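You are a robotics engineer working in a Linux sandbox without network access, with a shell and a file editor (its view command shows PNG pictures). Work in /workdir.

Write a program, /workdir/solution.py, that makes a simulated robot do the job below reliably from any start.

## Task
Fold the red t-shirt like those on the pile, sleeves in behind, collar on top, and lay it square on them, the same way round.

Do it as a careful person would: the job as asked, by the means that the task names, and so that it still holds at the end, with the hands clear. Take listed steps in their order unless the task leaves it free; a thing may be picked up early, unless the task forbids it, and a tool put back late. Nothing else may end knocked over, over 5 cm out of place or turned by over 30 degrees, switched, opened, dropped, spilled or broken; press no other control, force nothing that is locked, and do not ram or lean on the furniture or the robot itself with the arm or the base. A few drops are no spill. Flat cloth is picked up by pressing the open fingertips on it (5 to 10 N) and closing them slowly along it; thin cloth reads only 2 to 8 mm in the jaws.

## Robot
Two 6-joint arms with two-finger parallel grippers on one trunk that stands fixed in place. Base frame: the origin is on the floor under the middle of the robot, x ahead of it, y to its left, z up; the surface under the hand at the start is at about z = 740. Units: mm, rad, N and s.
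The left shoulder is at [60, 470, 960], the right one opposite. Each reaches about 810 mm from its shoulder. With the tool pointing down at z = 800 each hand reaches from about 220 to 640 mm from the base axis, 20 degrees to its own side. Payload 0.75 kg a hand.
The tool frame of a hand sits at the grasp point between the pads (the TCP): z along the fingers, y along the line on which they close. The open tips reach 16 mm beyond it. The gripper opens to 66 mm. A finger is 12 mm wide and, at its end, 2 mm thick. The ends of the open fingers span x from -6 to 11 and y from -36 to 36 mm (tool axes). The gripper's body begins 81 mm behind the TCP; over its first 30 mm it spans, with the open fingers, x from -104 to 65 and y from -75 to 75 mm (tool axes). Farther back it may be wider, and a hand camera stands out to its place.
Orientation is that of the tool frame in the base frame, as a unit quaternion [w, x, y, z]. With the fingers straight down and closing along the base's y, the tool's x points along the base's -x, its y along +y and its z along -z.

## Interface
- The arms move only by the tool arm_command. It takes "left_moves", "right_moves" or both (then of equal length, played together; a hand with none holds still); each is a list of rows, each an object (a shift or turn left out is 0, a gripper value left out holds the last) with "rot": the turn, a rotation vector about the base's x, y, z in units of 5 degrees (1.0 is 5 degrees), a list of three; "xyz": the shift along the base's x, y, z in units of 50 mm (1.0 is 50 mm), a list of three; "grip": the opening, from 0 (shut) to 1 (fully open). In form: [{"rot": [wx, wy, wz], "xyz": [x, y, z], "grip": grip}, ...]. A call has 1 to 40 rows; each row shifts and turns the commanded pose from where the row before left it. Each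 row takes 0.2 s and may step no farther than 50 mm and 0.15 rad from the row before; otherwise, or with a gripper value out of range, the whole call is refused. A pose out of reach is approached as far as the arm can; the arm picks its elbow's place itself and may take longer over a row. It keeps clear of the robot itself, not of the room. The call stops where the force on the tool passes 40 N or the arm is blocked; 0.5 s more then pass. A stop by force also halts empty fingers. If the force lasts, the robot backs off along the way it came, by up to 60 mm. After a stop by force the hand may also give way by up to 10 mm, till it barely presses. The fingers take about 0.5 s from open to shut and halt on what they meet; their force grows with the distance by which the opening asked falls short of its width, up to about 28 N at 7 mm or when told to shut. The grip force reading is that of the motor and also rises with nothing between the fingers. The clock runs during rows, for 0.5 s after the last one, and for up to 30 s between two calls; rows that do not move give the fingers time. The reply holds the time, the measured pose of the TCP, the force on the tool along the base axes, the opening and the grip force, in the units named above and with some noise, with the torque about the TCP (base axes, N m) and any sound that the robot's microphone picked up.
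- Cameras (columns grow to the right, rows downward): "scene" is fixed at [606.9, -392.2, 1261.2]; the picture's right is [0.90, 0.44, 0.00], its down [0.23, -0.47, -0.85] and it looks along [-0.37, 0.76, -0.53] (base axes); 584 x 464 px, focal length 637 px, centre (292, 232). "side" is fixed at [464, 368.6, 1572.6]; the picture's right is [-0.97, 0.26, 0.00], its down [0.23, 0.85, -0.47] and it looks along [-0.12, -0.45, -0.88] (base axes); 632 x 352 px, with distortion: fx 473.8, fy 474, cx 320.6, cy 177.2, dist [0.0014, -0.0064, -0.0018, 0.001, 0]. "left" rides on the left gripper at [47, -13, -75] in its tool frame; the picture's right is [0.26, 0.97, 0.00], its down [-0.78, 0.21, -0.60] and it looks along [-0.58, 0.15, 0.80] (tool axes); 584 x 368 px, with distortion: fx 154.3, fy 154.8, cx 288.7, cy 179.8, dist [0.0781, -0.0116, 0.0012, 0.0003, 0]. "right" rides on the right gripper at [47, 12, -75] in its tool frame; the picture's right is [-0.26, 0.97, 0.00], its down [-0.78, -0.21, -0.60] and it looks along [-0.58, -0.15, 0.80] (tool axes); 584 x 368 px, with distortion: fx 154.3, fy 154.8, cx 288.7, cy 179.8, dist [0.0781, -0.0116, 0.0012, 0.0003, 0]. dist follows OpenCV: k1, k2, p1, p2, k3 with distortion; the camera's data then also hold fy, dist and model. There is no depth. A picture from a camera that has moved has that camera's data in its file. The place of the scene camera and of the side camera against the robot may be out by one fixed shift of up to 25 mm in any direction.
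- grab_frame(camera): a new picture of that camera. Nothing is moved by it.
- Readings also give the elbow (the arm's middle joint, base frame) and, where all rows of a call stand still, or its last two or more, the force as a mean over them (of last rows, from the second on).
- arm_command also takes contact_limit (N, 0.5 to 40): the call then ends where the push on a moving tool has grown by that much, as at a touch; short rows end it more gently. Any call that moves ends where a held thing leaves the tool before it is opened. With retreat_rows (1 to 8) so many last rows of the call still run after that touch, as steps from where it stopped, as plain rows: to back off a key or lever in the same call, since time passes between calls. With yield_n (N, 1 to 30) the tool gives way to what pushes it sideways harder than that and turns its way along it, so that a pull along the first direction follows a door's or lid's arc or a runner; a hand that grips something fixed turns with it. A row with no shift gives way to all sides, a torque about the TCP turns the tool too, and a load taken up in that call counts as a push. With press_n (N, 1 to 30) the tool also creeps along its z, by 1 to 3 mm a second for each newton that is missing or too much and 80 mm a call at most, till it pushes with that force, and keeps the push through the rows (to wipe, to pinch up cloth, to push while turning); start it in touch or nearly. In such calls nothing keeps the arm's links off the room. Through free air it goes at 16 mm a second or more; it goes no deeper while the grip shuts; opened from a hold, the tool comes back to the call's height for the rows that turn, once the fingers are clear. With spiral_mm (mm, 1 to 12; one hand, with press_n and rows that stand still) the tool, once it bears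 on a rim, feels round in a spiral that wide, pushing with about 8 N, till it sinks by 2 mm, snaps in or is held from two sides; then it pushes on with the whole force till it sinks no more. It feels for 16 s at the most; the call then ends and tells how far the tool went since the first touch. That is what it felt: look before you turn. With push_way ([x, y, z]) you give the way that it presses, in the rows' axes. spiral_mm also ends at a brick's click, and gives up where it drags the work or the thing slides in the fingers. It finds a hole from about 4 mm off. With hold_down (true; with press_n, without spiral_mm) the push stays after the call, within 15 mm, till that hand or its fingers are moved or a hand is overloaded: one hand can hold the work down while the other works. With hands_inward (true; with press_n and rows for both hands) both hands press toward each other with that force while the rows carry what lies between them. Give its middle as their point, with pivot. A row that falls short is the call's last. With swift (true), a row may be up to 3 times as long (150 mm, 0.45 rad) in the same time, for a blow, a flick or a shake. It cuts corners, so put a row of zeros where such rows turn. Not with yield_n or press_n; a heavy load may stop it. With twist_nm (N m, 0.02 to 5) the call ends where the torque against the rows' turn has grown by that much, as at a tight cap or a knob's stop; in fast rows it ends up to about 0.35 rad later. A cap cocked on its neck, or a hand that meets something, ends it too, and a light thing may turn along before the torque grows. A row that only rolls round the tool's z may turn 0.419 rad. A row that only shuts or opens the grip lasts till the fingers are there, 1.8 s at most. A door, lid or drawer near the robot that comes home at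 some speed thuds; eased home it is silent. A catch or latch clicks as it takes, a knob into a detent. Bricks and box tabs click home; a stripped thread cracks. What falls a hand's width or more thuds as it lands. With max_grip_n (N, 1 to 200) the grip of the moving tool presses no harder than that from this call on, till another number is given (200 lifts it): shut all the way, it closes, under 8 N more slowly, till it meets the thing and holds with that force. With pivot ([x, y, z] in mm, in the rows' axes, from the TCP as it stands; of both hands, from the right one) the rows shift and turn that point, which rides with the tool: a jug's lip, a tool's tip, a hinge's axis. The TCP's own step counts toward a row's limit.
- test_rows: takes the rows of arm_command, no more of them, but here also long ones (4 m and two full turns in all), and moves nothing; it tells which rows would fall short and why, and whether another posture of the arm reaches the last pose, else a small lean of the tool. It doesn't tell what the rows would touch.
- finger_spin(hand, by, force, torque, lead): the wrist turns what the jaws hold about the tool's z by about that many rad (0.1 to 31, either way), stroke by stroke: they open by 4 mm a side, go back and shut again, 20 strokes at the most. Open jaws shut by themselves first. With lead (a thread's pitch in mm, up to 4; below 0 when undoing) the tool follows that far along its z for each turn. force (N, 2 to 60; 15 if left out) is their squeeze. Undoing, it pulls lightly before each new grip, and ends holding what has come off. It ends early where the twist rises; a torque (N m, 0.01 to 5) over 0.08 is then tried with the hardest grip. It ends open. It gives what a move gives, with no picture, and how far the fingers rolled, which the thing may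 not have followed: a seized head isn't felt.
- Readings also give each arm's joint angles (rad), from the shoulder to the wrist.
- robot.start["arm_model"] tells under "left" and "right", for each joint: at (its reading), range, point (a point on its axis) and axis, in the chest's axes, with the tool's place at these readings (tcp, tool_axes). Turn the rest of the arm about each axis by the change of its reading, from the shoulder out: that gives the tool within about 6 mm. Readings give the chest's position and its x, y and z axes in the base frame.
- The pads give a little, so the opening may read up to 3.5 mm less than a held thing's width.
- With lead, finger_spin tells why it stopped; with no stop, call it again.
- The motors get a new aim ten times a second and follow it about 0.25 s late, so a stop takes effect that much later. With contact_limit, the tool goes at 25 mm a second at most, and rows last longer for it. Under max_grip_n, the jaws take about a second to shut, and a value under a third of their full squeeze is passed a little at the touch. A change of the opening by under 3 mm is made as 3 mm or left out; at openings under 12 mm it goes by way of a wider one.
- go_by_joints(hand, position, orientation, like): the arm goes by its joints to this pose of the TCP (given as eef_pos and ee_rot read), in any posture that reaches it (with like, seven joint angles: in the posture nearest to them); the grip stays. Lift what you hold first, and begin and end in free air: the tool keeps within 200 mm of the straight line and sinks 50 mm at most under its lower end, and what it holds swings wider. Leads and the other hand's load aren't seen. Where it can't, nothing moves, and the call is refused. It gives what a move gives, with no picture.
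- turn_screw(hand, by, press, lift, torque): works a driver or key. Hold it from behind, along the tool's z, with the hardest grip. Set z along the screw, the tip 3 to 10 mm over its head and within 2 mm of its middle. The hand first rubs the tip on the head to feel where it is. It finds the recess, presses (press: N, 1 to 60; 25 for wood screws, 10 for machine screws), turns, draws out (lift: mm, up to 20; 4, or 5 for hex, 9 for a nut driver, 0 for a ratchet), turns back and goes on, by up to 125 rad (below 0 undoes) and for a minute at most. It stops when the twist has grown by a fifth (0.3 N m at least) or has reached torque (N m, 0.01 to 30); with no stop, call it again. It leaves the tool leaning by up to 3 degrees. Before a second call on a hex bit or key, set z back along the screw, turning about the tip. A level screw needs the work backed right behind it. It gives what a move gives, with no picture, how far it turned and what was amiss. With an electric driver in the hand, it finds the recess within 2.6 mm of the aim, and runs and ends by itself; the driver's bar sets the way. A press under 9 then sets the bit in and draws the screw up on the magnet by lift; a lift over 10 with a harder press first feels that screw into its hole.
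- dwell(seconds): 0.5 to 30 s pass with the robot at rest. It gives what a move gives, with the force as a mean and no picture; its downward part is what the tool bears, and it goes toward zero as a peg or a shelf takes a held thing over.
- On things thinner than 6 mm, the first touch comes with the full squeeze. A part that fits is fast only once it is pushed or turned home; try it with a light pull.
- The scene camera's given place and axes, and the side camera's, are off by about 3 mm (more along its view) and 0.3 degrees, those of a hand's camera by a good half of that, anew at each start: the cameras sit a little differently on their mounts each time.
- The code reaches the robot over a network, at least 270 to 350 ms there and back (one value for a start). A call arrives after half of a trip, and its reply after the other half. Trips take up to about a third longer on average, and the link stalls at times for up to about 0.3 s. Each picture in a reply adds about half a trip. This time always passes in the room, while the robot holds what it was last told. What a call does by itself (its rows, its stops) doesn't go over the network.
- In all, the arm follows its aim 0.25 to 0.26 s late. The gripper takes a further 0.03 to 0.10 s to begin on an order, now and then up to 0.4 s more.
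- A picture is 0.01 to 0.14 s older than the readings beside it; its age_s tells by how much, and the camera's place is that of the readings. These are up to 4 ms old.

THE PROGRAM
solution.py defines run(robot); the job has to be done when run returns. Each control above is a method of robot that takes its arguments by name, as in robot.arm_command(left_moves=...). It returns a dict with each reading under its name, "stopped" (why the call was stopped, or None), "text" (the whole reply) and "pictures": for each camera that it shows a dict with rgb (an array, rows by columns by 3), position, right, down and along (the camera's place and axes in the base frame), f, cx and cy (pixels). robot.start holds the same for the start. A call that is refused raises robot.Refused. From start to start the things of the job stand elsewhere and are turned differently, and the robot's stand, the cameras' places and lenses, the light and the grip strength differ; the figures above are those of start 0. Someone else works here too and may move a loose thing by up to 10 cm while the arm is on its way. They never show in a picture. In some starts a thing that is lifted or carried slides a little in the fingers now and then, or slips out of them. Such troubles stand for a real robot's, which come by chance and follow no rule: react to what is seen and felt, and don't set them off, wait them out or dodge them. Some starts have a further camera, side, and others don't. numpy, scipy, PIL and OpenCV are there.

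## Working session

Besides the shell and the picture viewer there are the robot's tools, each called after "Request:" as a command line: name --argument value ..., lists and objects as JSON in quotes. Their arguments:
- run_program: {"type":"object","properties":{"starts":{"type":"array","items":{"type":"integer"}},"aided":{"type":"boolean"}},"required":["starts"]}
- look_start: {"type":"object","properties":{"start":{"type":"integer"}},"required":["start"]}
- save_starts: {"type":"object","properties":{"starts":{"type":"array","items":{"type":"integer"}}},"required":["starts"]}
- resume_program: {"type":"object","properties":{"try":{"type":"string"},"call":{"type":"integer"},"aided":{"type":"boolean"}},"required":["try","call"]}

Start 0 reads:
clock: 0.0
left_eef_pos: [452.0, 364.9, 1047.4]
left_ee_rot: [-0.005, 0.001, 1.0, 0.002]
left_ft_force: [0.3, -0.5, 0.0]
left_torque: [-0.02, 0.0, -0.04]
left_gripper_width: 66.0
left_finger_force: 0.1
left_joint angles: [0.262, 0.166, 0.0, 1.403, 0.0, 1.585, 0.26]
left_elbow: [164.0, 442.0, 1246.0]
right_eef_pos: [286.5, -41.5, 1069.5]
right_ee_rot: [-0.004, -0.001, 1.0, -0.005]
right_ft_force: [0.5, 0.6, 1.3]
right_torque: [-0.01, 0.0, 0.0]
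right_gripper_width: 66.0
right_finger_force: 0.1
right_joint angles: [1.084, 0.504, 0.0, 0.813, 0.003, 1.838, 1.082]
right_elbow: [152.0, -295.9, 1193.9]
chest position: [-0.0, 0.0, 960.1]
chest axes: [[1.0, 0.0, 0.0], [0.0, 1.0, 0.0], [0.0, 0.0, 1.0]]
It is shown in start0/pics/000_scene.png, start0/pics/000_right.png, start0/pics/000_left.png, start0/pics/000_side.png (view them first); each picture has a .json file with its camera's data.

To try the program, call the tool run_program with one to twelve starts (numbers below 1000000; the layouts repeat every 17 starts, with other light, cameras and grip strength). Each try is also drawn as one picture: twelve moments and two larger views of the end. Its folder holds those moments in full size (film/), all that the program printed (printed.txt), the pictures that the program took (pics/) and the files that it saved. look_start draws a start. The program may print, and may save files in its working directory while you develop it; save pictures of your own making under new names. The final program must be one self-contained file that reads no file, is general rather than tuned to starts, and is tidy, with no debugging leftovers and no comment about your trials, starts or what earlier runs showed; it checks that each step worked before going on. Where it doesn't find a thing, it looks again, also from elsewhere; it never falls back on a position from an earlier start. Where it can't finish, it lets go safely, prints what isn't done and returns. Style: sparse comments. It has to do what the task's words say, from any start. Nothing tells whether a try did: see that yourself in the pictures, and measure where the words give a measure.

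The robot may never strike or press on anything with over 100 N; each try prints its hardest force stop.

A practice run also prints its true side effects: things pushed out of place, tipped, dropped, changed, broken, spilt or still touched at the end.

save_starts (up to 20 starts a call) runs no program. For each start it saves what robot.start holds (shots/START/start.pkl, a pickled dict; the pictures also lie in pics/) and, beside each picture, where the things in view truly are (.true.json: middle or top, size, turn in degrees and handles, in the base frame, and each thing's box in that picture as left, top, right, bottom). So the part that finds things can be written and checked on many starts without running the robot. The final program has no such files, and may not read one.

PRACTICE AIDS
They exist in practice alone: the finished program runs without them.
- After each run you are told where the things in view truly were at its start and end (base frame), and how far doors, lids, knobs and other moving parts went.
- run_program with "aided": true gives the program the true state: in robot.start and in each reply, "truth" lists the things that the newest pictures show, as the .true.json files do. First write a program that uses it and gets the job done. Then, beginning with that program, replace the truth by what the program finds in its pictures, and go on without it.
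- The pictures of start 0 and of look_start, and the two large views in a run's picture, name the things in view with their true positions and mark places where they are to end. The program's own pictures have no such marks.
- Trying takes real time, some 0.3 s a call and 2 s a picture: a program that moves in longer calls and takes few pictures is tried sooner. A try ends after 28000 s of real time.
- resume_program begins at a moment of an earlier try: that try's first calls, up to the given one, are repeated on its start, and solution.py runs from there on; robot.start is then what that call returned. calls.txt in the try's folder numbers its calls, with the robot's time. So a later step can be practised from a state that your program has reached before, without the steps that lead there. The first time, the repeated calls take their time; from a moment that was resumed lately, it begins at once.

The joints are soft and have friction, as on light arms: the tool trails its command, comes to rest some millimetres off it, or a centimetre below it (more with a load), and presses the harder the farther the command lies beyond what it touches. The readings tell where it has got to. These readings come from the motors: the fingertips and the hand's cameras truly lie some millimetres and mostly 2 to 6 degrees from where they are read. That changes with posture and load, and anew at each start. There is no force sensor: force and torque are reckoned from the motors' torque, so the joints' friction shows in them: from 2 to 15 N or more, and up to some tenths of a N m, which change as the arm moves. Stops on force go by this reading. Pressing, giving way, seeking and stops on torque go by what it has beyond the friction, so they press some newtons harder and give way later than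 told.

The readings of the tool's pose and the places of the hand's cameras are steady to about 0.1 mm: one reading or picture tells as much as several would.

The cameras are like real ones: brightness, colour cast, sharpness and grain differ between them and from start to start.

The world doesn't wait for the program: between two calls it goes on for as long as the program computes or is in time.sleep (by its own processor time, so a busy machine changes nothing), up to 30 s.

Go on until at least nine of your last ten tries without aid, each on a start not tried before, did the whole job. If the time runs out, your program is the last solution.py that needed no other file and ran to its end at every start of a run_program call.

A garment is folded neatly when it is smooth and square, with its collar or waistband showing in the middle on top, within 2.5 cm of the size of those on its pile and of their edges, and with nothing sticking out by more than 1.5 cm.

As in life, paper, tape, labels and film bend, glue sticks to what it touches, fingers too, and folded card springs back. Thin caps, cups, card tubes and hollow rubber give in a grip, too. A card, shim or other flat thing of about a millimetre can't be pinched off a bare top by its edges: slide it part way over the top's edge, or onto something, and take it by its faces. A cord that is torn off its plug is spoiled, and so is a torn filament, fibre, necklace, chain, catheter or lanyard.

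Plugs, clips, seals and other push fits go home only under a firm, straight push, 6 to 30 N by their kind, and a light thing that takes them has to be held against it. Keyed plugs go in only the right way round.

```bash
cd /workdir; ls -laR . | head -50; cat start0/pics/*.json; nproc; free -g; python3 -c "import cv2,scipy,numpy;print(cv2.__version__,scipy.__version__,numpy.__version__)"
```

```text
.:
total 16
drwxr-xr-x  4 agent agent 4096 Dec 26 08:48 .
drwxr-xr-x 22 root  root  4096 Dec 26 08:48 ..
drwxr-xr-x  2 agent agent 4096 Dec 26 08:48 pics
drwxr-xr-x  3 agent agent 4096 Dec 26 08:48 start0

./pics:
total 8
drwxr-xr-x 2 agent agent 4096 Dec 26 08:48 .
drwxr-xr-x 4 agent agent 4096 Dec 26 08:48 ..

./start0:
total 12
drwxr-xr-x 3 agent agent 4096 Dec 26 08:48 .
drwxr-xr-x 4 agent agent 4096 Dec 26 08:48 ..
drwxr-xr-x 2 agent agent 4096 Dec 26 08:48 pics

./start0/pics:
total 1248
drwxr-xr-x 2 agent agent   4096 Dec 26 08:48 .
drwxr-xr-x 3 agent agent   4096 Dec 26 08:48 ..
-rw-r--r-- 1 agent agent    271 Jan  1  1970 000_left.json
-rw-r--r-- 1 agent agent 274187 Jan  1  1970 000_left.png
-rw-r--r-- 1 agent agent    273 Jan  1  1970 000_right.json
-rw-r--r-- 1 agent agent 299444 Jan  1  1970 000_right.png
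-rw-r--r-- 1 agent agent    195 Jan  1  1970 000_scene.json
-rw-r--r-- 1 agent agent 339976 Jan  1  1970 000_scene.png
-rw-r--r-- 1 agent agent    273 Jan  1  1970 000_side.json
-rw-r--r-- 1 agent agent 330992 Jan  1  1970 000_side.png
{"position": [405.4, 352.5, 1123.1], "right": [-0.2545, 0.967, 0.006], "down": [0.7815, 0.202, 0.5901], "along": [0.5696, 0.1548, -0.8073], "f": 154.3, "cx": 288.7, "cy": 179.8, "fy": 154.8, "dist": [0.0781, -0.0116, 0.0012, 0.0003, 0], "model": "radial", "age_s": 0.038}{"position": [240.4, -28.3, 1144.2], "right": [0.2553, 0.9668, -0.0131], "down": [0.7802, -0.198, 0.5934], "along": [0.571, -0.1618, -0.8049], "f": 154.3, "cx": 288.7, "cy": 179.8, "fy": 154.8, "dist": [0.0781, -0.0116, 0.0012, 0.0003, 0], "model": "radial", "age_s": 0.02}{"position": [606.9, -392.2, 1261.2], "right": [0.8978, 0.4404, 0.0], "down": [0.232, -0.4728, -0.8501], "along": [-0.3744, 0.7632, -0.5267], "f": 637.4, "cx": 292.0, "cy": 232.0, "age_s": 0.072}{"position": [464.0, 368.6, 1572.6], "right": [-0.9658, 0.2593, 0.0], "down": [0.2294, 0.8545, -0.4661], "along": [-0.1208, -0.4502, -0.8847], "f": 473.8, "cx": 320.6, "cy": 177.2, "fy": 474.0, "dist": [0.0014, -0.0064, -0.0018, 0.001, 0], "model": "radial", "age_s": 0.08}2
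               total        used        free      shared  buff/cache   available
Mem:               3           0           3           0           0           3
Swap:              0           0           0
4.12.0 1.16.1 2.3.5
```

View /workdir/start0/pics/000_scene.png

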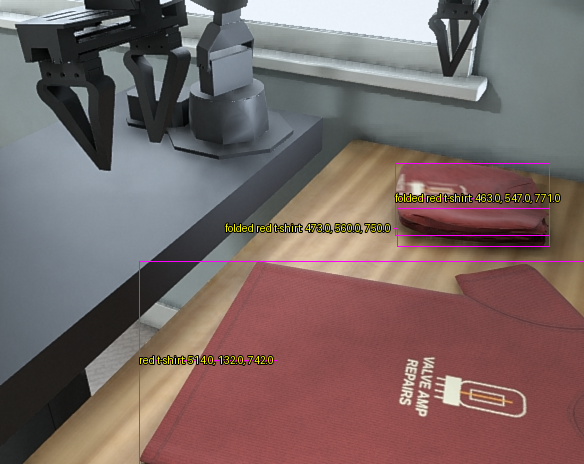

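View /workdir/start0/pics/000_right.png

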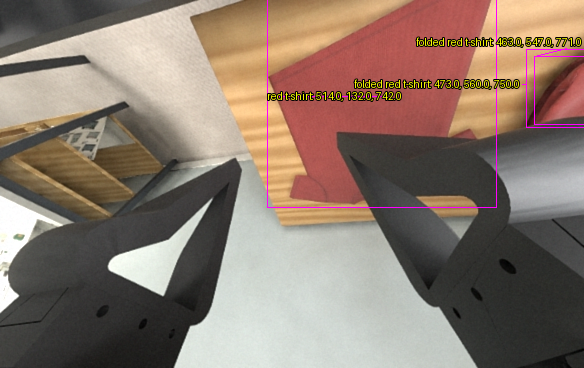

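View /workdir/start0/pics/000_left.png

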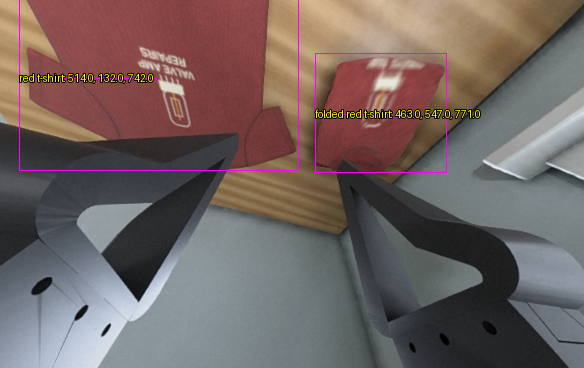

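View /workdir/start0/pics/000_side.png

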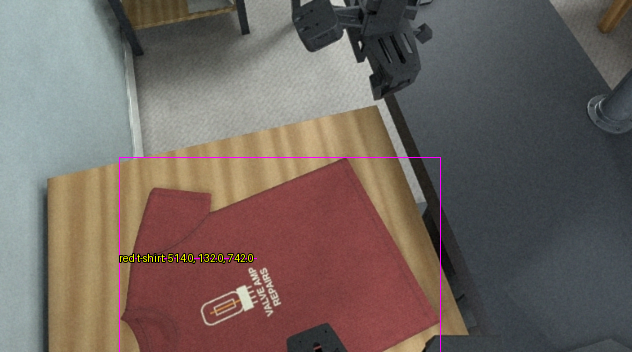

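Request:
save_starts --starts '[0,1,2,3,4,5,6,7,8,9,10,11,12,13,14,15,16]'

```text
shots/0: start.pkl, pics/000_scene.true.json, pics/000_right.true.json, pics/000_left.true.json, pics/000_side.true.json
shots/1: start.pkl, pics/000_scene.true.json, pics/000_right.true.json, pics/000_left.true.json, pics/000_side.true.json
shots/2: start.pkl, pics/000_scene.true.json, pics/000_right.true.json, pics/000_left.true.json, pics/000_side.true.json
shots/3: start.pkl, pics/000_scene.true.json, pics/000_right.true.json, pics/000_left.true.json, pics/000_side.true.json
shots/4: start.pkl, pics/000_scene.true.json, pics/000_right.true.json, pics/000_left.true.json, pics/000_side.true.json
shots/5: start.pkl, pics/000_scene.true.json, pics/000_right.true.json, pics/000_left.true.json, pics/000_side.true.json
shots/6: start.pkl, pics/000_scene.true.json, pics/000_right.true.json, pics/000_left.true.json, pics/000_side.true.json
shots/7: start.pkl, pics/000_scene.true.json, pics/000_right.true.json, pics/000_left.true.json, pics/000_side.true.json
shots/8: start.pkl, pics/000_scene.true.json, pics/000_right.true.json, pics/000_left.true.json, pics/000_side.true.json
shots/9: start.pkl, pics/000_scene.true.json, pics/000_right.true.json, pics/000_left.true.json, pics/000_side.true.json
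shots/10: start.pkl, pics/000_scene.true.json, pics/000_right.true.json, pics/000_left.true.json, pics/000_side.true.json
shots/11: start.pkl, pics/000_scene.true.json, pics/000_right.true.json, pics/000_left.true.json, pics/000_side.true.json
shots/12: start.pkl, pics/000_scene.true.json, pics/000_right.true.json, pics/000_left.true.json, pics/000_side.true.json
shots/13: start.pkl, pics/000_scene.true.json, pics/000_right.true.json, pics/000_left.true.json, pics/000_side.true.json
shots/14: start.pkl, pics/000_scene.true.json, pics/000_right.true.json, pics/000_left.true.json, pics/000_side.true.json
shots/15: start.pkl, pics/000_scene.true.json, pics/000_right.true.json, pics/000_left.true.json, pics/000_side.true.json
shots/16: start.pkl, pics/000_scene.true.json, pics/000_right.true.json, pics/000_left.true.json, pics/000_side.true.json
```

```bash
cd /workdir; ls shots/0 shots/0/pics shots/1/pics; cat shots/0/pics/000_scene.true.json; python3 -c "
import pickle,numpy as np
s=pickle.load(open('shots/0/start.pkl','rb'))
for k,v in s.items():
    if k=='pictures':
        for c,p in v.items(): print(c,{a:(b if a!='rgb' else b.shape) for a,b in p.items()})
    else: print(k,repr(v))
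"
```

```text
shots/0:
pics
start.pkl

shots/0/pics:
000_left.json
000_left.png
000_left.true.json
000_right.json
000_right.png
000_right.true.json
000_scene.json
000_scene.png
000_scene.true.json
000_side.json
000_side.png
000_side.true.json

shots/1/pics:
000_left.json
000_left.png
000_left.true.json
000_right.json
000_right.png
000_right.true.json
000_scene.json
000_scene.png
000_scene.true.json
000_side.json
000_side.png
000_side.true.json
{"time_s": 0.0, "things": [{"name": "red t-shirt", "centre": [514.0, 132.0, 742.0], "corners": [[226.0, 266.0, 742.0], [290.0, -93.0, 743.0], [687.0, -117.0, 743.0], [591.0, 424.0, 743.0]], "top_z": 747.0, "own_corners": [[226.0, 266.0, 742.0], [290.0, -93.0, 743.0], [687.0, -117.0, 743.0], [591.0, 424.0, 743.0]], "lies_open": 1.0, "neck": [735.0, 170.0, 742.0], "box": [139, 261, 584, 464]}, {"name": "folded red t-shirt", "centre": [463.0, 547.0, 771.0], "size": [215.0, 244.0, 21.0], "yaw": -72.0, "tilt": 0, "foot_top_z": [761.0, 781.0], "box": [395, 163, 549, 235]}, {"name": "folded red t-shirt", "centre": [473.0, 560.0, 750.0], "size": [215.0, 244.0, 21.0], "yaw": -74.0, "tilt": 0, "foot_top_z": [738.0, 762.0], "box": [397, 208, 549, 246]}]}stopped None
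text 'clock: 0.0\nleft_eef_pos: [452.0, 364.9, 1047.4]\nleft_ee_rot: [-0.005, 0.001, 1.0, 0.002]\nleft_ft_force: [0.3, -0.5, 0.0]\nleft_torque: [-0.02, 0.0, -0.04]\nleft_gripper_width: 66.0\nleft_finger_force: 0.1\nleft_joint angles: [0.262, 0.166, 0.0, 1.403, 0.0, 1.585, 0.26]\nleft_elbow: [164.0, 442.0, 1246.0]\nright_eef_pos: [286.5, -41.5, 1069.5]\nright_ee_rot: [-0.004, -0.001, 1.0, -0.005]\nright_ft_force: [0.5, 0.6, 1.3]\nright_torque: [-0.01, 0.0, 0.0]\nright_gripper_width: 66.0\nright_finger_force: 0.1\nright_joint angles: [1.084, 0.504, 0.0, 0.813, 0.003, 1.838, 1.082]\nright_elbow: [152.0, -295.9, 1193.9]\nchest position: [-0.0, 0.0, 960.1]\nchest axes: [[1.0, 0.0, 0.0], [0.0, 1.0, 0.0], [0.0, 0.0, 1.0]]'
clock 0.0
left_eef_pos [452.0, 364.9, 1047.4]
left_ee_rot [-0.005, 0.001, 1.0, 0.002]
left_ft_force [0.3, -0.5, 0.0]
left_torque [-0.02, 0.0, -0.04]
left_gripper_width 66.0
left_finger_force 0.1
left_joint angles [0.262, 0.166, 0.0, 1.403, 0.0, 1.585, 0.26]
left_elbow [164.0, 442.0, 1246.0]
right_eef_pos [286.5, -41.5, 1069.5]
right_ee_rot [-0.004, -0.001, 1.0, -0.005]
right_ft_force [0.5, 0.6, 1.3]
right_torque [-0.01, 0.0, 0.0]
right_gripper_width 66.0
right_finger_force 0.1
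right_joint angles [1.084, 0.504, 0.0, 0.813, 0.003, 1.838, 1.082]
right_elbow [152.0, -295.9, 1193.9]
chest position [-0.0, 0.0, 960.1]
chest axes [[1.0, 0.0, 0.0], [0.0, 1.0, 0.0], [0.0, 0.0, 1.0]]
scene {'position': array([ 606.9, -392.2, 1261.2]), 'right': array([0.8978, 0.4404, 0.    ]), 'down': array([ 0.232 , -0.4728, -0.8501]), 'along': array([-0.3744,  0.7632, -0.5267]), 'f': 637.4, 'cx': 292.0, 'cy': 232.0, 'age_s': 0.072, 'rgb': (464, 584, 3)}
right {'position': array([ 240.4,  -28.3, 1144.2]), 'right': array([ 0.2553,  0.9668, -0.0131]), 'down': array([ 0.7802, -0.198 ,  0.5934]), 'along': array([ 0.571 , -0.1618, -0.8049]), 'f': 154.3, 'cx': 288.7, 'cy': 179.8, 'fy': 154.8, 'dist': array([ 0.0781, -0.0116,  0.0012,  0.0003,  0.    ]), 'model': 'radial', 'age_s': 0.02, 'rgb': (368, 584, 3)}
left {'position': array([ 405.4,  352.5, 1123.1]), 'right': array([-0.2545,  0.967 ,  0.006 ]), 'down': array([0.7815, 0.202 , 0.5901]), 'along': array([ 0.5696,  0.1548, -0.8073]), 'f': 154.3, 'cx': 288.7, 'cy': 179.8, 'fy': 154.8, 'dist': array([ 0.0781, -0.0116,  0.0012,  0.0003,  0.    ]), 'model': 'radial', 'age_s': 0.038, 'rgb': (368, 584, 3)}
side {'position': array([ 464. ,  368.6, 1572.6]), 'right': array([-0.9658,  0.2593,  0.    ]), 'down': array([ 0.2294,  0.8545, -0.4661]), 'along': array([-0.1208, -0.4502, -0.8847]), 'f': 473.8, 'cx': 320.6, 'cy': 177.2, 'fy': 474.0, 'dist': array([ 0.0014, -0.0064, -0.0018,  0.001 ,  0.    ]), 'model': 'radial', 'age_s': 0.08, 'rgb': (352, 632, 3)}
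arm_model {'left': {'at': [0.26232, 0.16511, 0.0, 1.40324, -0.0007, 1.58511, 0.26058], 'range': [[-3.05433, 3.05433], [-1.81514, 1.22173], [0.0, 0.0], [0.03491, 3.10669], [-3.05433, 3.05433], [-1.8326, 2.19911], [-3.05433, 3.05433]], 'point': [[60.0, 470.0, -48.0], [60.0, 470.0, 0.0], [60.0, 470.0, 0.0], [164.3, 442.0, 286.1], [357.5, 390.1, 286.6], [454.1, 364.2, 286.9], [452.9, 364.6, 182.2]], 'axis': [[0.0, 0.0, -1.0], [0.2594, 0.9658, 0.0], [0.0, 0.0, 0.0], [0.2594, 0.9658, 0.0], [-0.9658, 0.2594, -0.0025], [0.2594, 0.9658, 0.0008], [0.0111, -0.0038, 0.9999]], 'slides': [False, False, False, False, False, False, False], 'tcp': [451.9, 364.9, 87.2], 'tool_axes': [[-0.9999, 0.001, 0.0103], [0.001, 1.0, 0.0038], [-0.0103, 0.0038, -0.9999]]}, 'right': {'at': [1.08367, 0.50423, 0.0, 0.81315, 0.00297, 1.83836, 1.08245], 'range': [[-3.05433, 3.05433], [-1.81514, 1.22173], [0.0, 0.0], [0.03491, 3.10669], [-3.05433, 3.05433], [-1.8326, 2.19911], [-3.05433, 3.05433]], 'point': [[60.0, -470.0, -48.1], [60.0, -470.0, 0.0], [60.0, -470.0, 0.0], [152.3, -295.8, 233.9], [242.9, -124.7, 284.0], [288.2, -39.2, 309.1], [287.3, -40.4, 204.3]], 'axis': [[0.0, 0.0, 1.0], [-0.8836, 0.4681, 0.0], [0.0, 0.0, 0.0], [-0.8836, 0.4681, 0.0], [0.4532, 0.8554, 0.2507], [-0.884, 0.4675, 0.0028], [-0.0091, -0.0112, -0.9999]], 'slides': [False, False, False, False, False, False, False], 'tcp': [286.5, -41.4, 109.4], 'tool_axes': [[-1.0, -0.001, 0.0083], [-0.0011, 0.9999, -0.0112], [-0.0083, -0.0112, -0.9999]]}}
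```

```bash
cd /workdir; python3 -c "
import pickle,json,glob,numpy as np
for i in range(17):
    s=pickle.load(open(f'shots/{i}/start.pkl','rb'))
    print(i,list(s['pictures']),s['left_eef_pos'],s['right_eef_pos'],s['pictures']['scene']['position'], s['pictures']['scene']['rgb'].shape,s['pictures']['left']['rgb'].shape,s['pictures']['left']['f'],s.get('chest position'))
    seen={}
    for f in glob.glob(f'shots/{i}/pics/*.true.json'):
        d=json.load(open(f))
        for t in (d if isinstance(d,list) else d.get('things',d)):
            t=dict(t); t.pop('box',None); seen[json.dumps(t)]=1
    for k in seen: print('   ',k)
"
```

```text
0 ['scene', 'right', 'left', 'side'] [452.0, 364.9, 1047.4] [286.5, -41.5, 1069.5] [ 606.9 -392.2 1261.2] (464, 584, 3) (368, 584, 3) 154.3 [-0.0, 0.0, 960.1]
    {"name": "red t-shirt", "centre": [514.0, 132.0, 742.0], "corners": [[226.0, 266.0, 742.0], [290.0, -93.0, 743.0], [687.0, -117.0, 743.0], [591.0, 424.0, 743.0]], "top_z": 747.0, "own_corners": [[226.0, 266.0, 742.0], [290.0, -93.0, 743.0], [687.0, -117.0, 743.0], [591.0, 424.0, 743.0]], "lies_open": 1.0, "neck": [735.0, 170.0, 742.0]}
    {"name": "folded red t-shirt", "centre": [463.0, 547.0, 771.0], "size": [215.0, 244.0, 21.0], "yaw": -72.0, "tilt": 0, "foot_top_z": [761.0, 781.0]}
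    {"name": "folded red t-shirt", "centre": [473.0, 560.0, 750.0], "size": [215.0, 244.0, 21.0], "yaw": -74.0, "tilt": 0, "foot_top_z": [738.0, 762.0]}
1 ['scene', 'right', 'left', 'side'] [339.5, 243.3, 1038.1] [284.5, -57.9, 1052.9] [ 299.5 -423.6 1299.6] (464, 584, 3) (368, 584, 3) 154.3 [-0.0, 0.0, 959.9]
    {"name": "red t-shirt", "centre": [514.0, 132.0, 742.0], "corners": [[226.0, 266.0, 742.0], [290.0, -93.0, 743.0], [687.0, -117.0, 743.0], [591.0, 424.0, 743.0]], "top_z": 747.0, "own_corners": [[226.0, 266.0, 742.0], [290.0, -93.0, 743.0], [687.0, -117.0, 743.0], [591.0, 424.0, 743.0]], "lies_open": 1.0, "neck": [735.0, 170.0, 742.0]}
    {"name": "folded red t-shirt", "centre": [402.0, 564.0, 771.0], "size": [215.0, 244.0, 21.0], "yaw": -78.0, "tilt": 0, "foot_top_z": [761.0, 781.0]}
    {"name": "folded red t-shirt", "centre": [413.0, 577.0, 750.0], "size": [215.0, 244.0, 21.0], "yaw": -81.0, "tilt": 0, "foot_top_z": [738.0, 762.0]}
2 ['scene', 'right', 'left', 'side'] [375.2, 285.2, 1057.2] [349.1, -56.5, 1017.7] [ -43.5  410.5 1302.2] (464, 584, 3) (368, 584, 3) 154.3 [-0.1, 0.1, 960.0]
    {"name": "red t-shirt", "centre": [514.0, 132.0, 742.0], "corners": [[226.0, 266.0, 742.0], [290.0, -93.0, 743.0], [687.0, -117.0, 743.0], [591.0, 424.0, 743.0]], "top_z": 747.0, "own_corners": [[226.0, 266.0, 742.0], [290.0, -93.0, 743.0], [687.0, -117.0, 743.0], [591.0, 424.0, 743.0]], "lies_open": 1.0, "neck": [735.0, 170.0, 742.0]}
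    {"name": "folded red t-shirt", "centre": [375.0, 581.0, 771.0], "size": [215.0, 244.0, 21.0], "yaw": -83.0, "tilt": 0, "foot_top_z": [761.0, 781.0]}
    {"name": "folded red t-shirt", "centre": [387.0, 590.0, 750.0], "size": [215.0, 244.0, 21.0], "yaw": -86.0, "tilt": 0, "foot_top_z": [738.0, 762.0]}
3 ['scene', 'right', 'left', 'side'] [387.6, 315.3, 1018.9] [282.7, -64.5, 1071.0] [  -4.2  340.4 1445.1] (464, 584, 3) (368, 584, 3) 154.3 [-0.0, -0.0, 959.9]
    {"name": "red t-shirt", "centre": [514.0, 132.0, 742.0], "corners": [[226.0, 266.0, 742.0], [290.0, -93.0, 743.0], [687.0, -117.0, 743.0], [591.0, 424.0, 743.0]], "top_z": 747.0, "own_corners": [[226.0, 266.0, 742.0], [290.0, -93.0, 743.0], [687.0, -117.0, 743.0], [591.0, 424.0, 743.0]], "lies_open": 1.0, "neck": [735.0, 170.0, 742.0]}
    {"name": "folded red t-shirt", "centre": [411.0, 574.0, 771.0], "size": [215.0, 244.0, 21.0], "yaw": -89.0, "tilt": 0, "foot_top_z": [761.0, 781.0]}
    {"name": "folded red t-shirt", "centre": [420.0, 577.0, 750.0], "size": [215.0, 244.0, 21.0], "yaw": -92.0, "tilt": 0, "foot_top_z": [738.0, 762.0]}
4 ['scene', 'right', 'left', 'side'] [364.1, 289.6, 1034.9] [347.4, -68.2, 1020.4] [ 752.2  429.3 1334.8] (464, 584, 3) (368, 584, 3) 154.3 [0.2, -0.1, 959.9]
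    {"name": "red t-shirt", "centre": [514.0, 132.0, 742.0], "corners": [[226.0, 266.0, 742.0], [290.0, -93.0, 743.0], [687.0, -116.0, 743.0], [591.0, 424.0, 743.0]], "top_z": 747.0, "own_corners": [[226.0, 266.0, 742.0], [290.0, -93.0, 743.0], [687.0, -116.0, 743.0], [591.0, 424.0, 743.0]], "lies_open": 1.0, "neck": [734.0, 171.0, 742.0]}
    {"name": "folded red t-shirt", "centre": [417.0, 566.0, 771.0], "size": [215.0, 244.0, 21.0], "yaw": -93.0, "tilt": 0, "foot_top_z": [761.0, 781.0]}
    {"name": "folded red t-shirt", "centre": [426.0, 566.0, 750.0], "size": [215.0, 244.0, 21.0], "yaw": -96.0, "tilt": 0, "foot_top_z": [738.0, 762.0]}
5 ['scene', 'right', 'left', 'side'] [386.5, 312.8, 1052.1] [282.9, -64.2, 1051.8] [ 670.9 -315.4 1338.5] (464, 584, 3) (368, 584, 3) 154.3 [0.0, 0.0, 960.1]
    {"name": "red t-shirt", "centre": [514.0, 132.0, 742.0], "corners": [[226.0, 266.0, 742.0], [290.0, -93.0, 743.0], [687.0, -117.0, 743.0], [591.0, 424.0, 743.0]], "top_z": 747.0, "own_corners": [[226.0, 266.0, 742.0], [290.0, -93.0, 743.0], [687.0, -117.0, 743.0], [591.0, 424.0, 743.0]], "lies_open": 1.0, "neck": [735.0, 170.0, 742.0]}
    {"name": "folded red t-shirt", "centre": [503.0, 555.0, 771.0], "size": [215.0, 244.0, 21.0], "yaw": -70.0, "tilt": 0, "foot_top_z": [761.0, 781.0]}
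    {"name": "folded red t-shirt", "centre": [511.0, 567.0, 750.0], "size": [215.0, 244.0, 21.0], "yaw": -72.0, "tilt": 0, "foot_top_z": [738.0, 762.0]}
6 ['scene', 'right', 'left', 'side'] [364.3, 319.5, 1036.0] [284.2, -58.1, 1075.1] [ 520.7 -380.7 1357.4] (464, 584, 3) (368, 584, 3) 154.3 [0.1, -0.1, 959.9]
    {"name": "red t-shirt", "centre": [514.0, 132.0, 742.0], "corners": [[226.0, 266.0, 742.0], [290.0, -93.0, 743.0], [687.0, -117.0, 743.0], [591.0, 424.0, 743.0]], "top_z": 747.0, "own_corners": [[226.0, 266.0, 742.0], [290.0, -93.0, 743.0], [687.0, -117.0, 743.0], [591.0, 424.0, 743.0]], "lies_open": 1.0, "neck": [735.0, 170.0, 742.0]}
    {"name": "folded red t-shirt", "centre": [401.0, 537.0, 771.0], "size": [215.0, 244.0, 21.0], "yaw": -71.0, "tilt": 0, "foot_top_z": [761.0, 781.0]}
    {"name": "folded red t-shirt", "centre": [410.0, 549.0, 750.0], "size": [215.0, 244.0, 21.0], "yaw": -74.0, "tilt": 0, "foot_top_z": [738.0, 762.0]}
7 ['scene', 'right', 'left', 'side'] [404.9, 371.9, 1061.5] [343.0, -86.4, 1024.6] [ 745.6  586.1 1312.6] (464, 584, 3) (368, 584, 3) 154.3 [-0.0, -0.1, 959.9]
    {"name": "red t-shirt", "centre": [514.0, 132.0, 742.0], "corners": [[226.0, 266.0, 742.0], [290.0, -93.0, 743.0], [687.0, -117.0, 743.0], [591.0, 424.0, 743.0]], "top_z": 747.0, "own_corners": [[226.0, 266.0, 742.0], [290.0, -93.0, 743.0], [687.0, -117.0, 743.0], [591.0, 424.0, 743.0]], "lies_open": 1.0, "neck": [735.0, 170.0, 742.0]}
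    {"name": "folded red t-shirt", "centre": [450.0, 574.0, 771.0], "size": [215.0, 244.0, 21.0], "yaw": -92.0, "tilt": 0, "foot_top_z": [761.0, 781.0]}
    {"name": "folded red t-shirt", "centre": [459.0, 576.0, 750.0], "size": [215.0, 244.0, 21.0], "yaw": -94.0, "tilt": 0, "foot_top_z": [738.0, 762.0]}
8 ['scene', 'right', 'left', 'side'] [349.2, 230.9, 1061.1] [284.2, -56.4, 1045.7] [ 697.8 -243.3 1367.6] (464, 584, 3) (368, 584, 3) 154.3 [-0.1, -0.0, 959.8]
    {"name": "red t-shirt", "centre": [514.0, 132.0, 742.0], "corners": [[226.0, 266.0, 742.0], [290.0, -93.0, 743.0], [687.0, -117.0, 743.0], [591.0, 424.0, 743.0]], "top_z": 747.0, "own_corners": [[226.0, 266.0, 742.0], [290.0, -93.0, 743.0], [687.0, -117.0, 743.0], [591.0, 424.0, 743.0]], "lies_open": 1.0, "neck": [735.0, 170.0, 742.0]}
    {"name": "folded red t-shirt", "centre": [398.0, 556.0, 771.0], "size": [215.0, 244.0, 21.0], "yaw": -89.0, "tilt": 0, "foot_top_z": [761.0, 781.0]}
9 ['scene', 'right', 'left', 'side'] [382.8, 265.8, 983.3] [347.4, -65.6, 989.4] [ 672.6 -141.3 1434.7] (464, 584, 3) (368, 584, 3) 154.3 [-0.2, 0.1, 960.0]
    {"name": "red t-shirt", "centre": [514.0, 132.0, 742.0], "corners": [[226.0, 266.0, 742.0], [290.0, -93.0, 743.0], [687.0, -117.0, 743.0], [591.0, 424.0, 743.0]], "top_z": 747.0, "own_corners": [[226.0, 266.0, 742.0], [290.0, -93.0, 743.0], [687.0, -117.0, 743.0], [591.0, 424.0, 743.0]], "lies_open": 1.0, "neck": [735.0, 170.0, 742.0]}
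    {"name": "folded red t-shirt", "centre": [388.0, 559.0, 771.0], "size": [215.0, 244.0, 21.0], "yaw": -89.0, "tilt": 0, "foot_top_z": [761.0, 781.0]}
    {"name": "folded red t-shirt", "centre": [397.0, 563.0, 750.0], "size": [215.0, 244.0, 21.0], "yaw": -91.0, "tilt": 0, "foot_top_z": [738.0, 762.0]}
10 ['scene', 'right', 'left', 'side'] [452.8, 332.6, 1003.9] [289.0, -21.7, 1015.0] [ 756.8  128.1 1445.5] (464, 584, 3) (368, 584, 3) 154.3 [-0.1, 0.0, 960.0]
    {"name": "red t-shirt", "centre": [514.0, 132.0, 742.0], "corners": [[226.0, 266.0, 742.0], [290.0, -93.0, 743.0], [687.0, -117.0, 743.0], [591.0, 424.0, 743.0]], "top_z": 747.0, "own_corners": [[226.0, 266.0, 742.0], [290.0, -93.0, 743.0], [687.0, -117.0, 743.0], [591.0, 424.0, 743.0]], "lies_open": 1.0, "neck": [735.0, 170.0, 742.0]}
    {"name": "folded red t-shirt", "centre": [410.0, 538.0, 771.0], "size": [215.0, 244.0, 21.0], "yaw": -89.0, "tilt": 0, "foot_top_z": [761.0, 781.0]}
    {"name": "folded red t-shirt", "centre": [419.0, 542.0, 750.0], "size": [215.0, 244.0, 21.0], "yaw": -92.0, "tilt": 0, "foot_top_z": [738.0, 762.0]}
11 ['scene', 'right', 'left', 'side'] [446.6, 371.8, 1042.9] [346.4, -71.7, 994.7] [ 745.4  425.  1434.7] (464, 584, 3) (368, 584, 3) 154.3 [-0.0, -0.2, 960.2]
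    {"name": "red t-shirt", "centre": [514.0, 132.0, 742.0], "corners": [[226.0, 266.0, 742.0], [290.0, -93.0, 743.0], [687.0, -117.0, 743.0], [591.0, 424.0, 743.0]], "top_z": 747.0, "own_corners": [[226.0, 266.0, 742.0], [290.0, -93.0, 743.0], [687.0, -117.0, 743.0], [591.0, 424.0, 743.0]], "lies_open": 1.0, "neck": [735.0, 170.0, 742.0]}
    {"name": "folded red t-shirt", "centre": [417.0, 552.0, 771.0], "size": [215.0, 244.0, 21.0], "yaw": -80.0, "tilt": 0, "foot_top_z": [761.0, 781.0]}
    {"name": "folded red t-shirt", "centre": [428.0, 565.0, 750.0], "size": [215.0, 244.0, 21.0], "yaw": -83.0, "tilt": 0, "foot_top_z": [738.0, 762.0]}
12 ['scene', 'right', 'left', 'side'] [422.6, 395.2, 1073.6] [288.7, -29.6, 1036.8] [ 568.  -354.5 1319.6] (464, 584, 3) (368, 584, 3) 154.3 [-0.0, 0.0, 960.1]
    {"name": "red t-shirt", "centre": [514.0, 132.0, 742.0], "corners": [[226.0, 266.0, 742.0], [290.0, -93.0, 743.0], [687.0, -117.0, 743.0], [591.0, 424.0, 743.0]], "top_z": 747.0, "own_corners": [[226.0, 266.0, 742.0], [290.0, -93.0, 743.0], [687.0, -117.0, 743.0], [591.0, 424.0, 743.0]], "lies_open": 1.0, "neck": [735.0, 170.0, 742.0]}
    {"name": "folded red t-shirt", "centre": [533.0, 557.0, 771.0], "size": [215.0, 244.0, 21.0], "yaw": -81.0, "tilt": 0, "foot_top_z": [761.0, 781.0]}
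    {"name": "folded red t-shirt", "centre": [545.0, 569.0, 750.0], "size": [215.0, 244.0, 21.0], "yaw": -84.0, "tilt": 0, "foot_top_z": [738.0, 762.0]}
13 ['scene', 'right', 'left', 'side'] [354.3, 223.3, 1077.6] [344.4, -79.6, 970.4] [ 742.2  238.1 1427.2] (464, 584, 3) (368, 584, 3) 154.3 [-0.1, -0.1, 960.1]
    {"name": "red t-shirt", "centre": [514.0, 132.0, 742.0], "corners": [[226.0, 266.0, 742.0], [290.0, -93.0, 743.0], [687.0, -117.0, 743.0], [591.0, 424.0, 743.0]], "top_z": 747.0, "own_corners": [[226.0, 266.0, 742.0], [290.0, -93.0, 743.0], [687.0, -117.0, 743.0], [591.0, 424.0, 743.0]], "lies_open": 1.0, "neck": [735.0, 170.0, 742.0]}
14 ['scene', 'right', 'left', 'side'] [447.7, 375.2, 1017.1] [286.0, -45.4, 946.2] [ 546.1 -248.1 1417.7] (464, 584, 3) (368, 584, 3) 154.3 [-0.0, -0.2, 960.0]
    {"name": "red t-shirt", "centre": [514.0, 132.0, 742.0], "corners": [[226.0, 266.0, 742.0], [290.0, -93.0, 743.0], [687.0, -116.0, 743.0], [591.0, 424.0, 743.0]], "top_z": 747.0, "own_corners": [[226.0, 266.0, 742.0], [290.0, -93.0, 743.0], [687.0, -116.0, 743.0], [591.0, 424.0, 743.0]], "lies_open": 1.0, "neck": [734.0, 171.0, 742.0]}
    {"name": "folded red t-shirt", "centre": [491.0, 593.0, 771.0], "size": [215.0, 244.0, 21.0], "yaw": -88.0, "tilt": 0, "foot_top_z": [761.0, 781.0]}
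    {"name": "folded red t-shirt", "centre": [500.0, 598.0, 750.0], "size": [215.0, 244.0, 21.0], "yaw": -91.0, "tilt": 0, "foot_top_z": [738.0, 762.0]}
15 ['scene', 'right', 'left', 'side'] [352.3, 278.3, 1045.6] [350.2, -54.0, 1032.6] [ 393.2 -438.5 1233.3] (464, 584, 3) (368, 584, 3) 154.3 [-0.1, 0.1, 959.9]
    {"name": "red t-shirt", "centre": [514.0, 132.0, 742.0], "corners": [[226.0, 266.0, 742.0], [290.0, -93.0, 743.0], [687.0, -117.0, 743.0], [591.0, 424.0, 743.0]], "top_z": 747.0, "own_corners": [[226.0, 266.0, 742.0], [290.0, -93.0, 743.0], [687.0, -117.0, 743.0], [591.0, 424.0, 743.0]], "lies_open": 1.0, "neck": [735.0, 170.0, 742.0]}
    {"name": "folded red t-shirt", "centre": [448.0, 546.0, 771.0], "size": [215.0, 244.0, 21.0], "yaw": -80.0, "tilt": 0, "foot_top_z": [761.0, 781.0]}
    {"name": "folded red t-shirt", "centre": [459.0, 558.0, 750.0], "size": [215.0, 244.0, 21.0], "yaw": -83.0, "tilt": 0, "foot_top_z": [738.0, 762.0]}
16 ['scene', 'right', 'left', 'side'] [431.1, 391.8, 1053.1] [280.8, -71.4, 1035.9] [ 673.6  487.5 1469.7] (464, 584, 3) (368, 584, 3) 154.3 [-0.0, -0.0, 959.9]
    {"name": "red t-shirt", "centre": [514.0, 132.0, 742.0], "corners": [[226.0, 266.0, 742.0], [290.0, -93.0, 743.0], [687.0, -117.0, 743.0], [591.0, 424.0, 743.0]], "top_z": 747.0, "own_corners": [[226.0, 266.0, 742.0], [290.0, -93.0, 743.0], [687.0, -117.0, 743.0], [591.0, 424.0, 743.0]], "lies_open": 1.0, "neck": [735.0, 170.0, 742.0]}
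    {"name": "folded red t-shirt", "centre": [500.0, 564.0, 771.0], "size": [215.0, 244.0, 21.0], "yaw": -94.0, "tilt": 0, "foot_top_z": [761.0, 781.0]}
    {"name": "folded red t-shirt", "centre": [509.0, 563.0, 750.0], "size": [215.0, 244.0, 21.0], "yaw": -96.0, "tilt": 0, "foot_top_z": [738.0, 762.0]}
```

```bash
cd /workdir; mkdir -p v; cat > mont.py <<'E'
import sys,cv2,numpy as np
def mont(files,out,cols=3,w=584,labels=None):
    ims=[]
    for i,f in enumerate(files):
        im=cv2.imread(f) if isinstance(f,str) else f
        s=w/im.shape[1]; im=cv2.resize(im,None,fx=s,fy=s,interpolation=cv2.INTER_AREA if s<1 else cv2.INTER_CUBIC)
        l=labels[i] if labels else ('/'.join(f.split('/')[-3:]) if isinstance(f,str) else str(i))
        cv2.putText(im,l,(3,12),0,0.42,(0,255,255),1)
        ims.append(im)
    h=max(i.shape[0] for i in ims)
    rows=(len(ims)+cols-1)//cols
    M=np.zeros((rows*h,cols*w,3),np.uint8)
    for k,im in enumerate(ims):
        M[k//cols*h:k//cols*h+im.shape[0],k%cols*w:k%cols*w+im.shape[1]]=im[:,:w]
    cv2.imwrite(out,M)
if __name__=='__main__':
    mont(sys.argv[4:],sys.argv[1],int(sys.argv[2]),int(sys.argv[3]))
E
python3 mont.py v/a.png 4 440 $(for i in $(seq 1 16); do echo shots/$i/pics/000_scene.png; done); python3 mont.py v/b.png 4 440 $(for i in $(seq 1 16); do echo shots/$i/pics/000_side.png; done); python3 mont.py v/c.png 4 440 $(for i in $(seq 1 16); do echo shots/$i/pics/000_left.png; done)
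```

```text
(no output)
```

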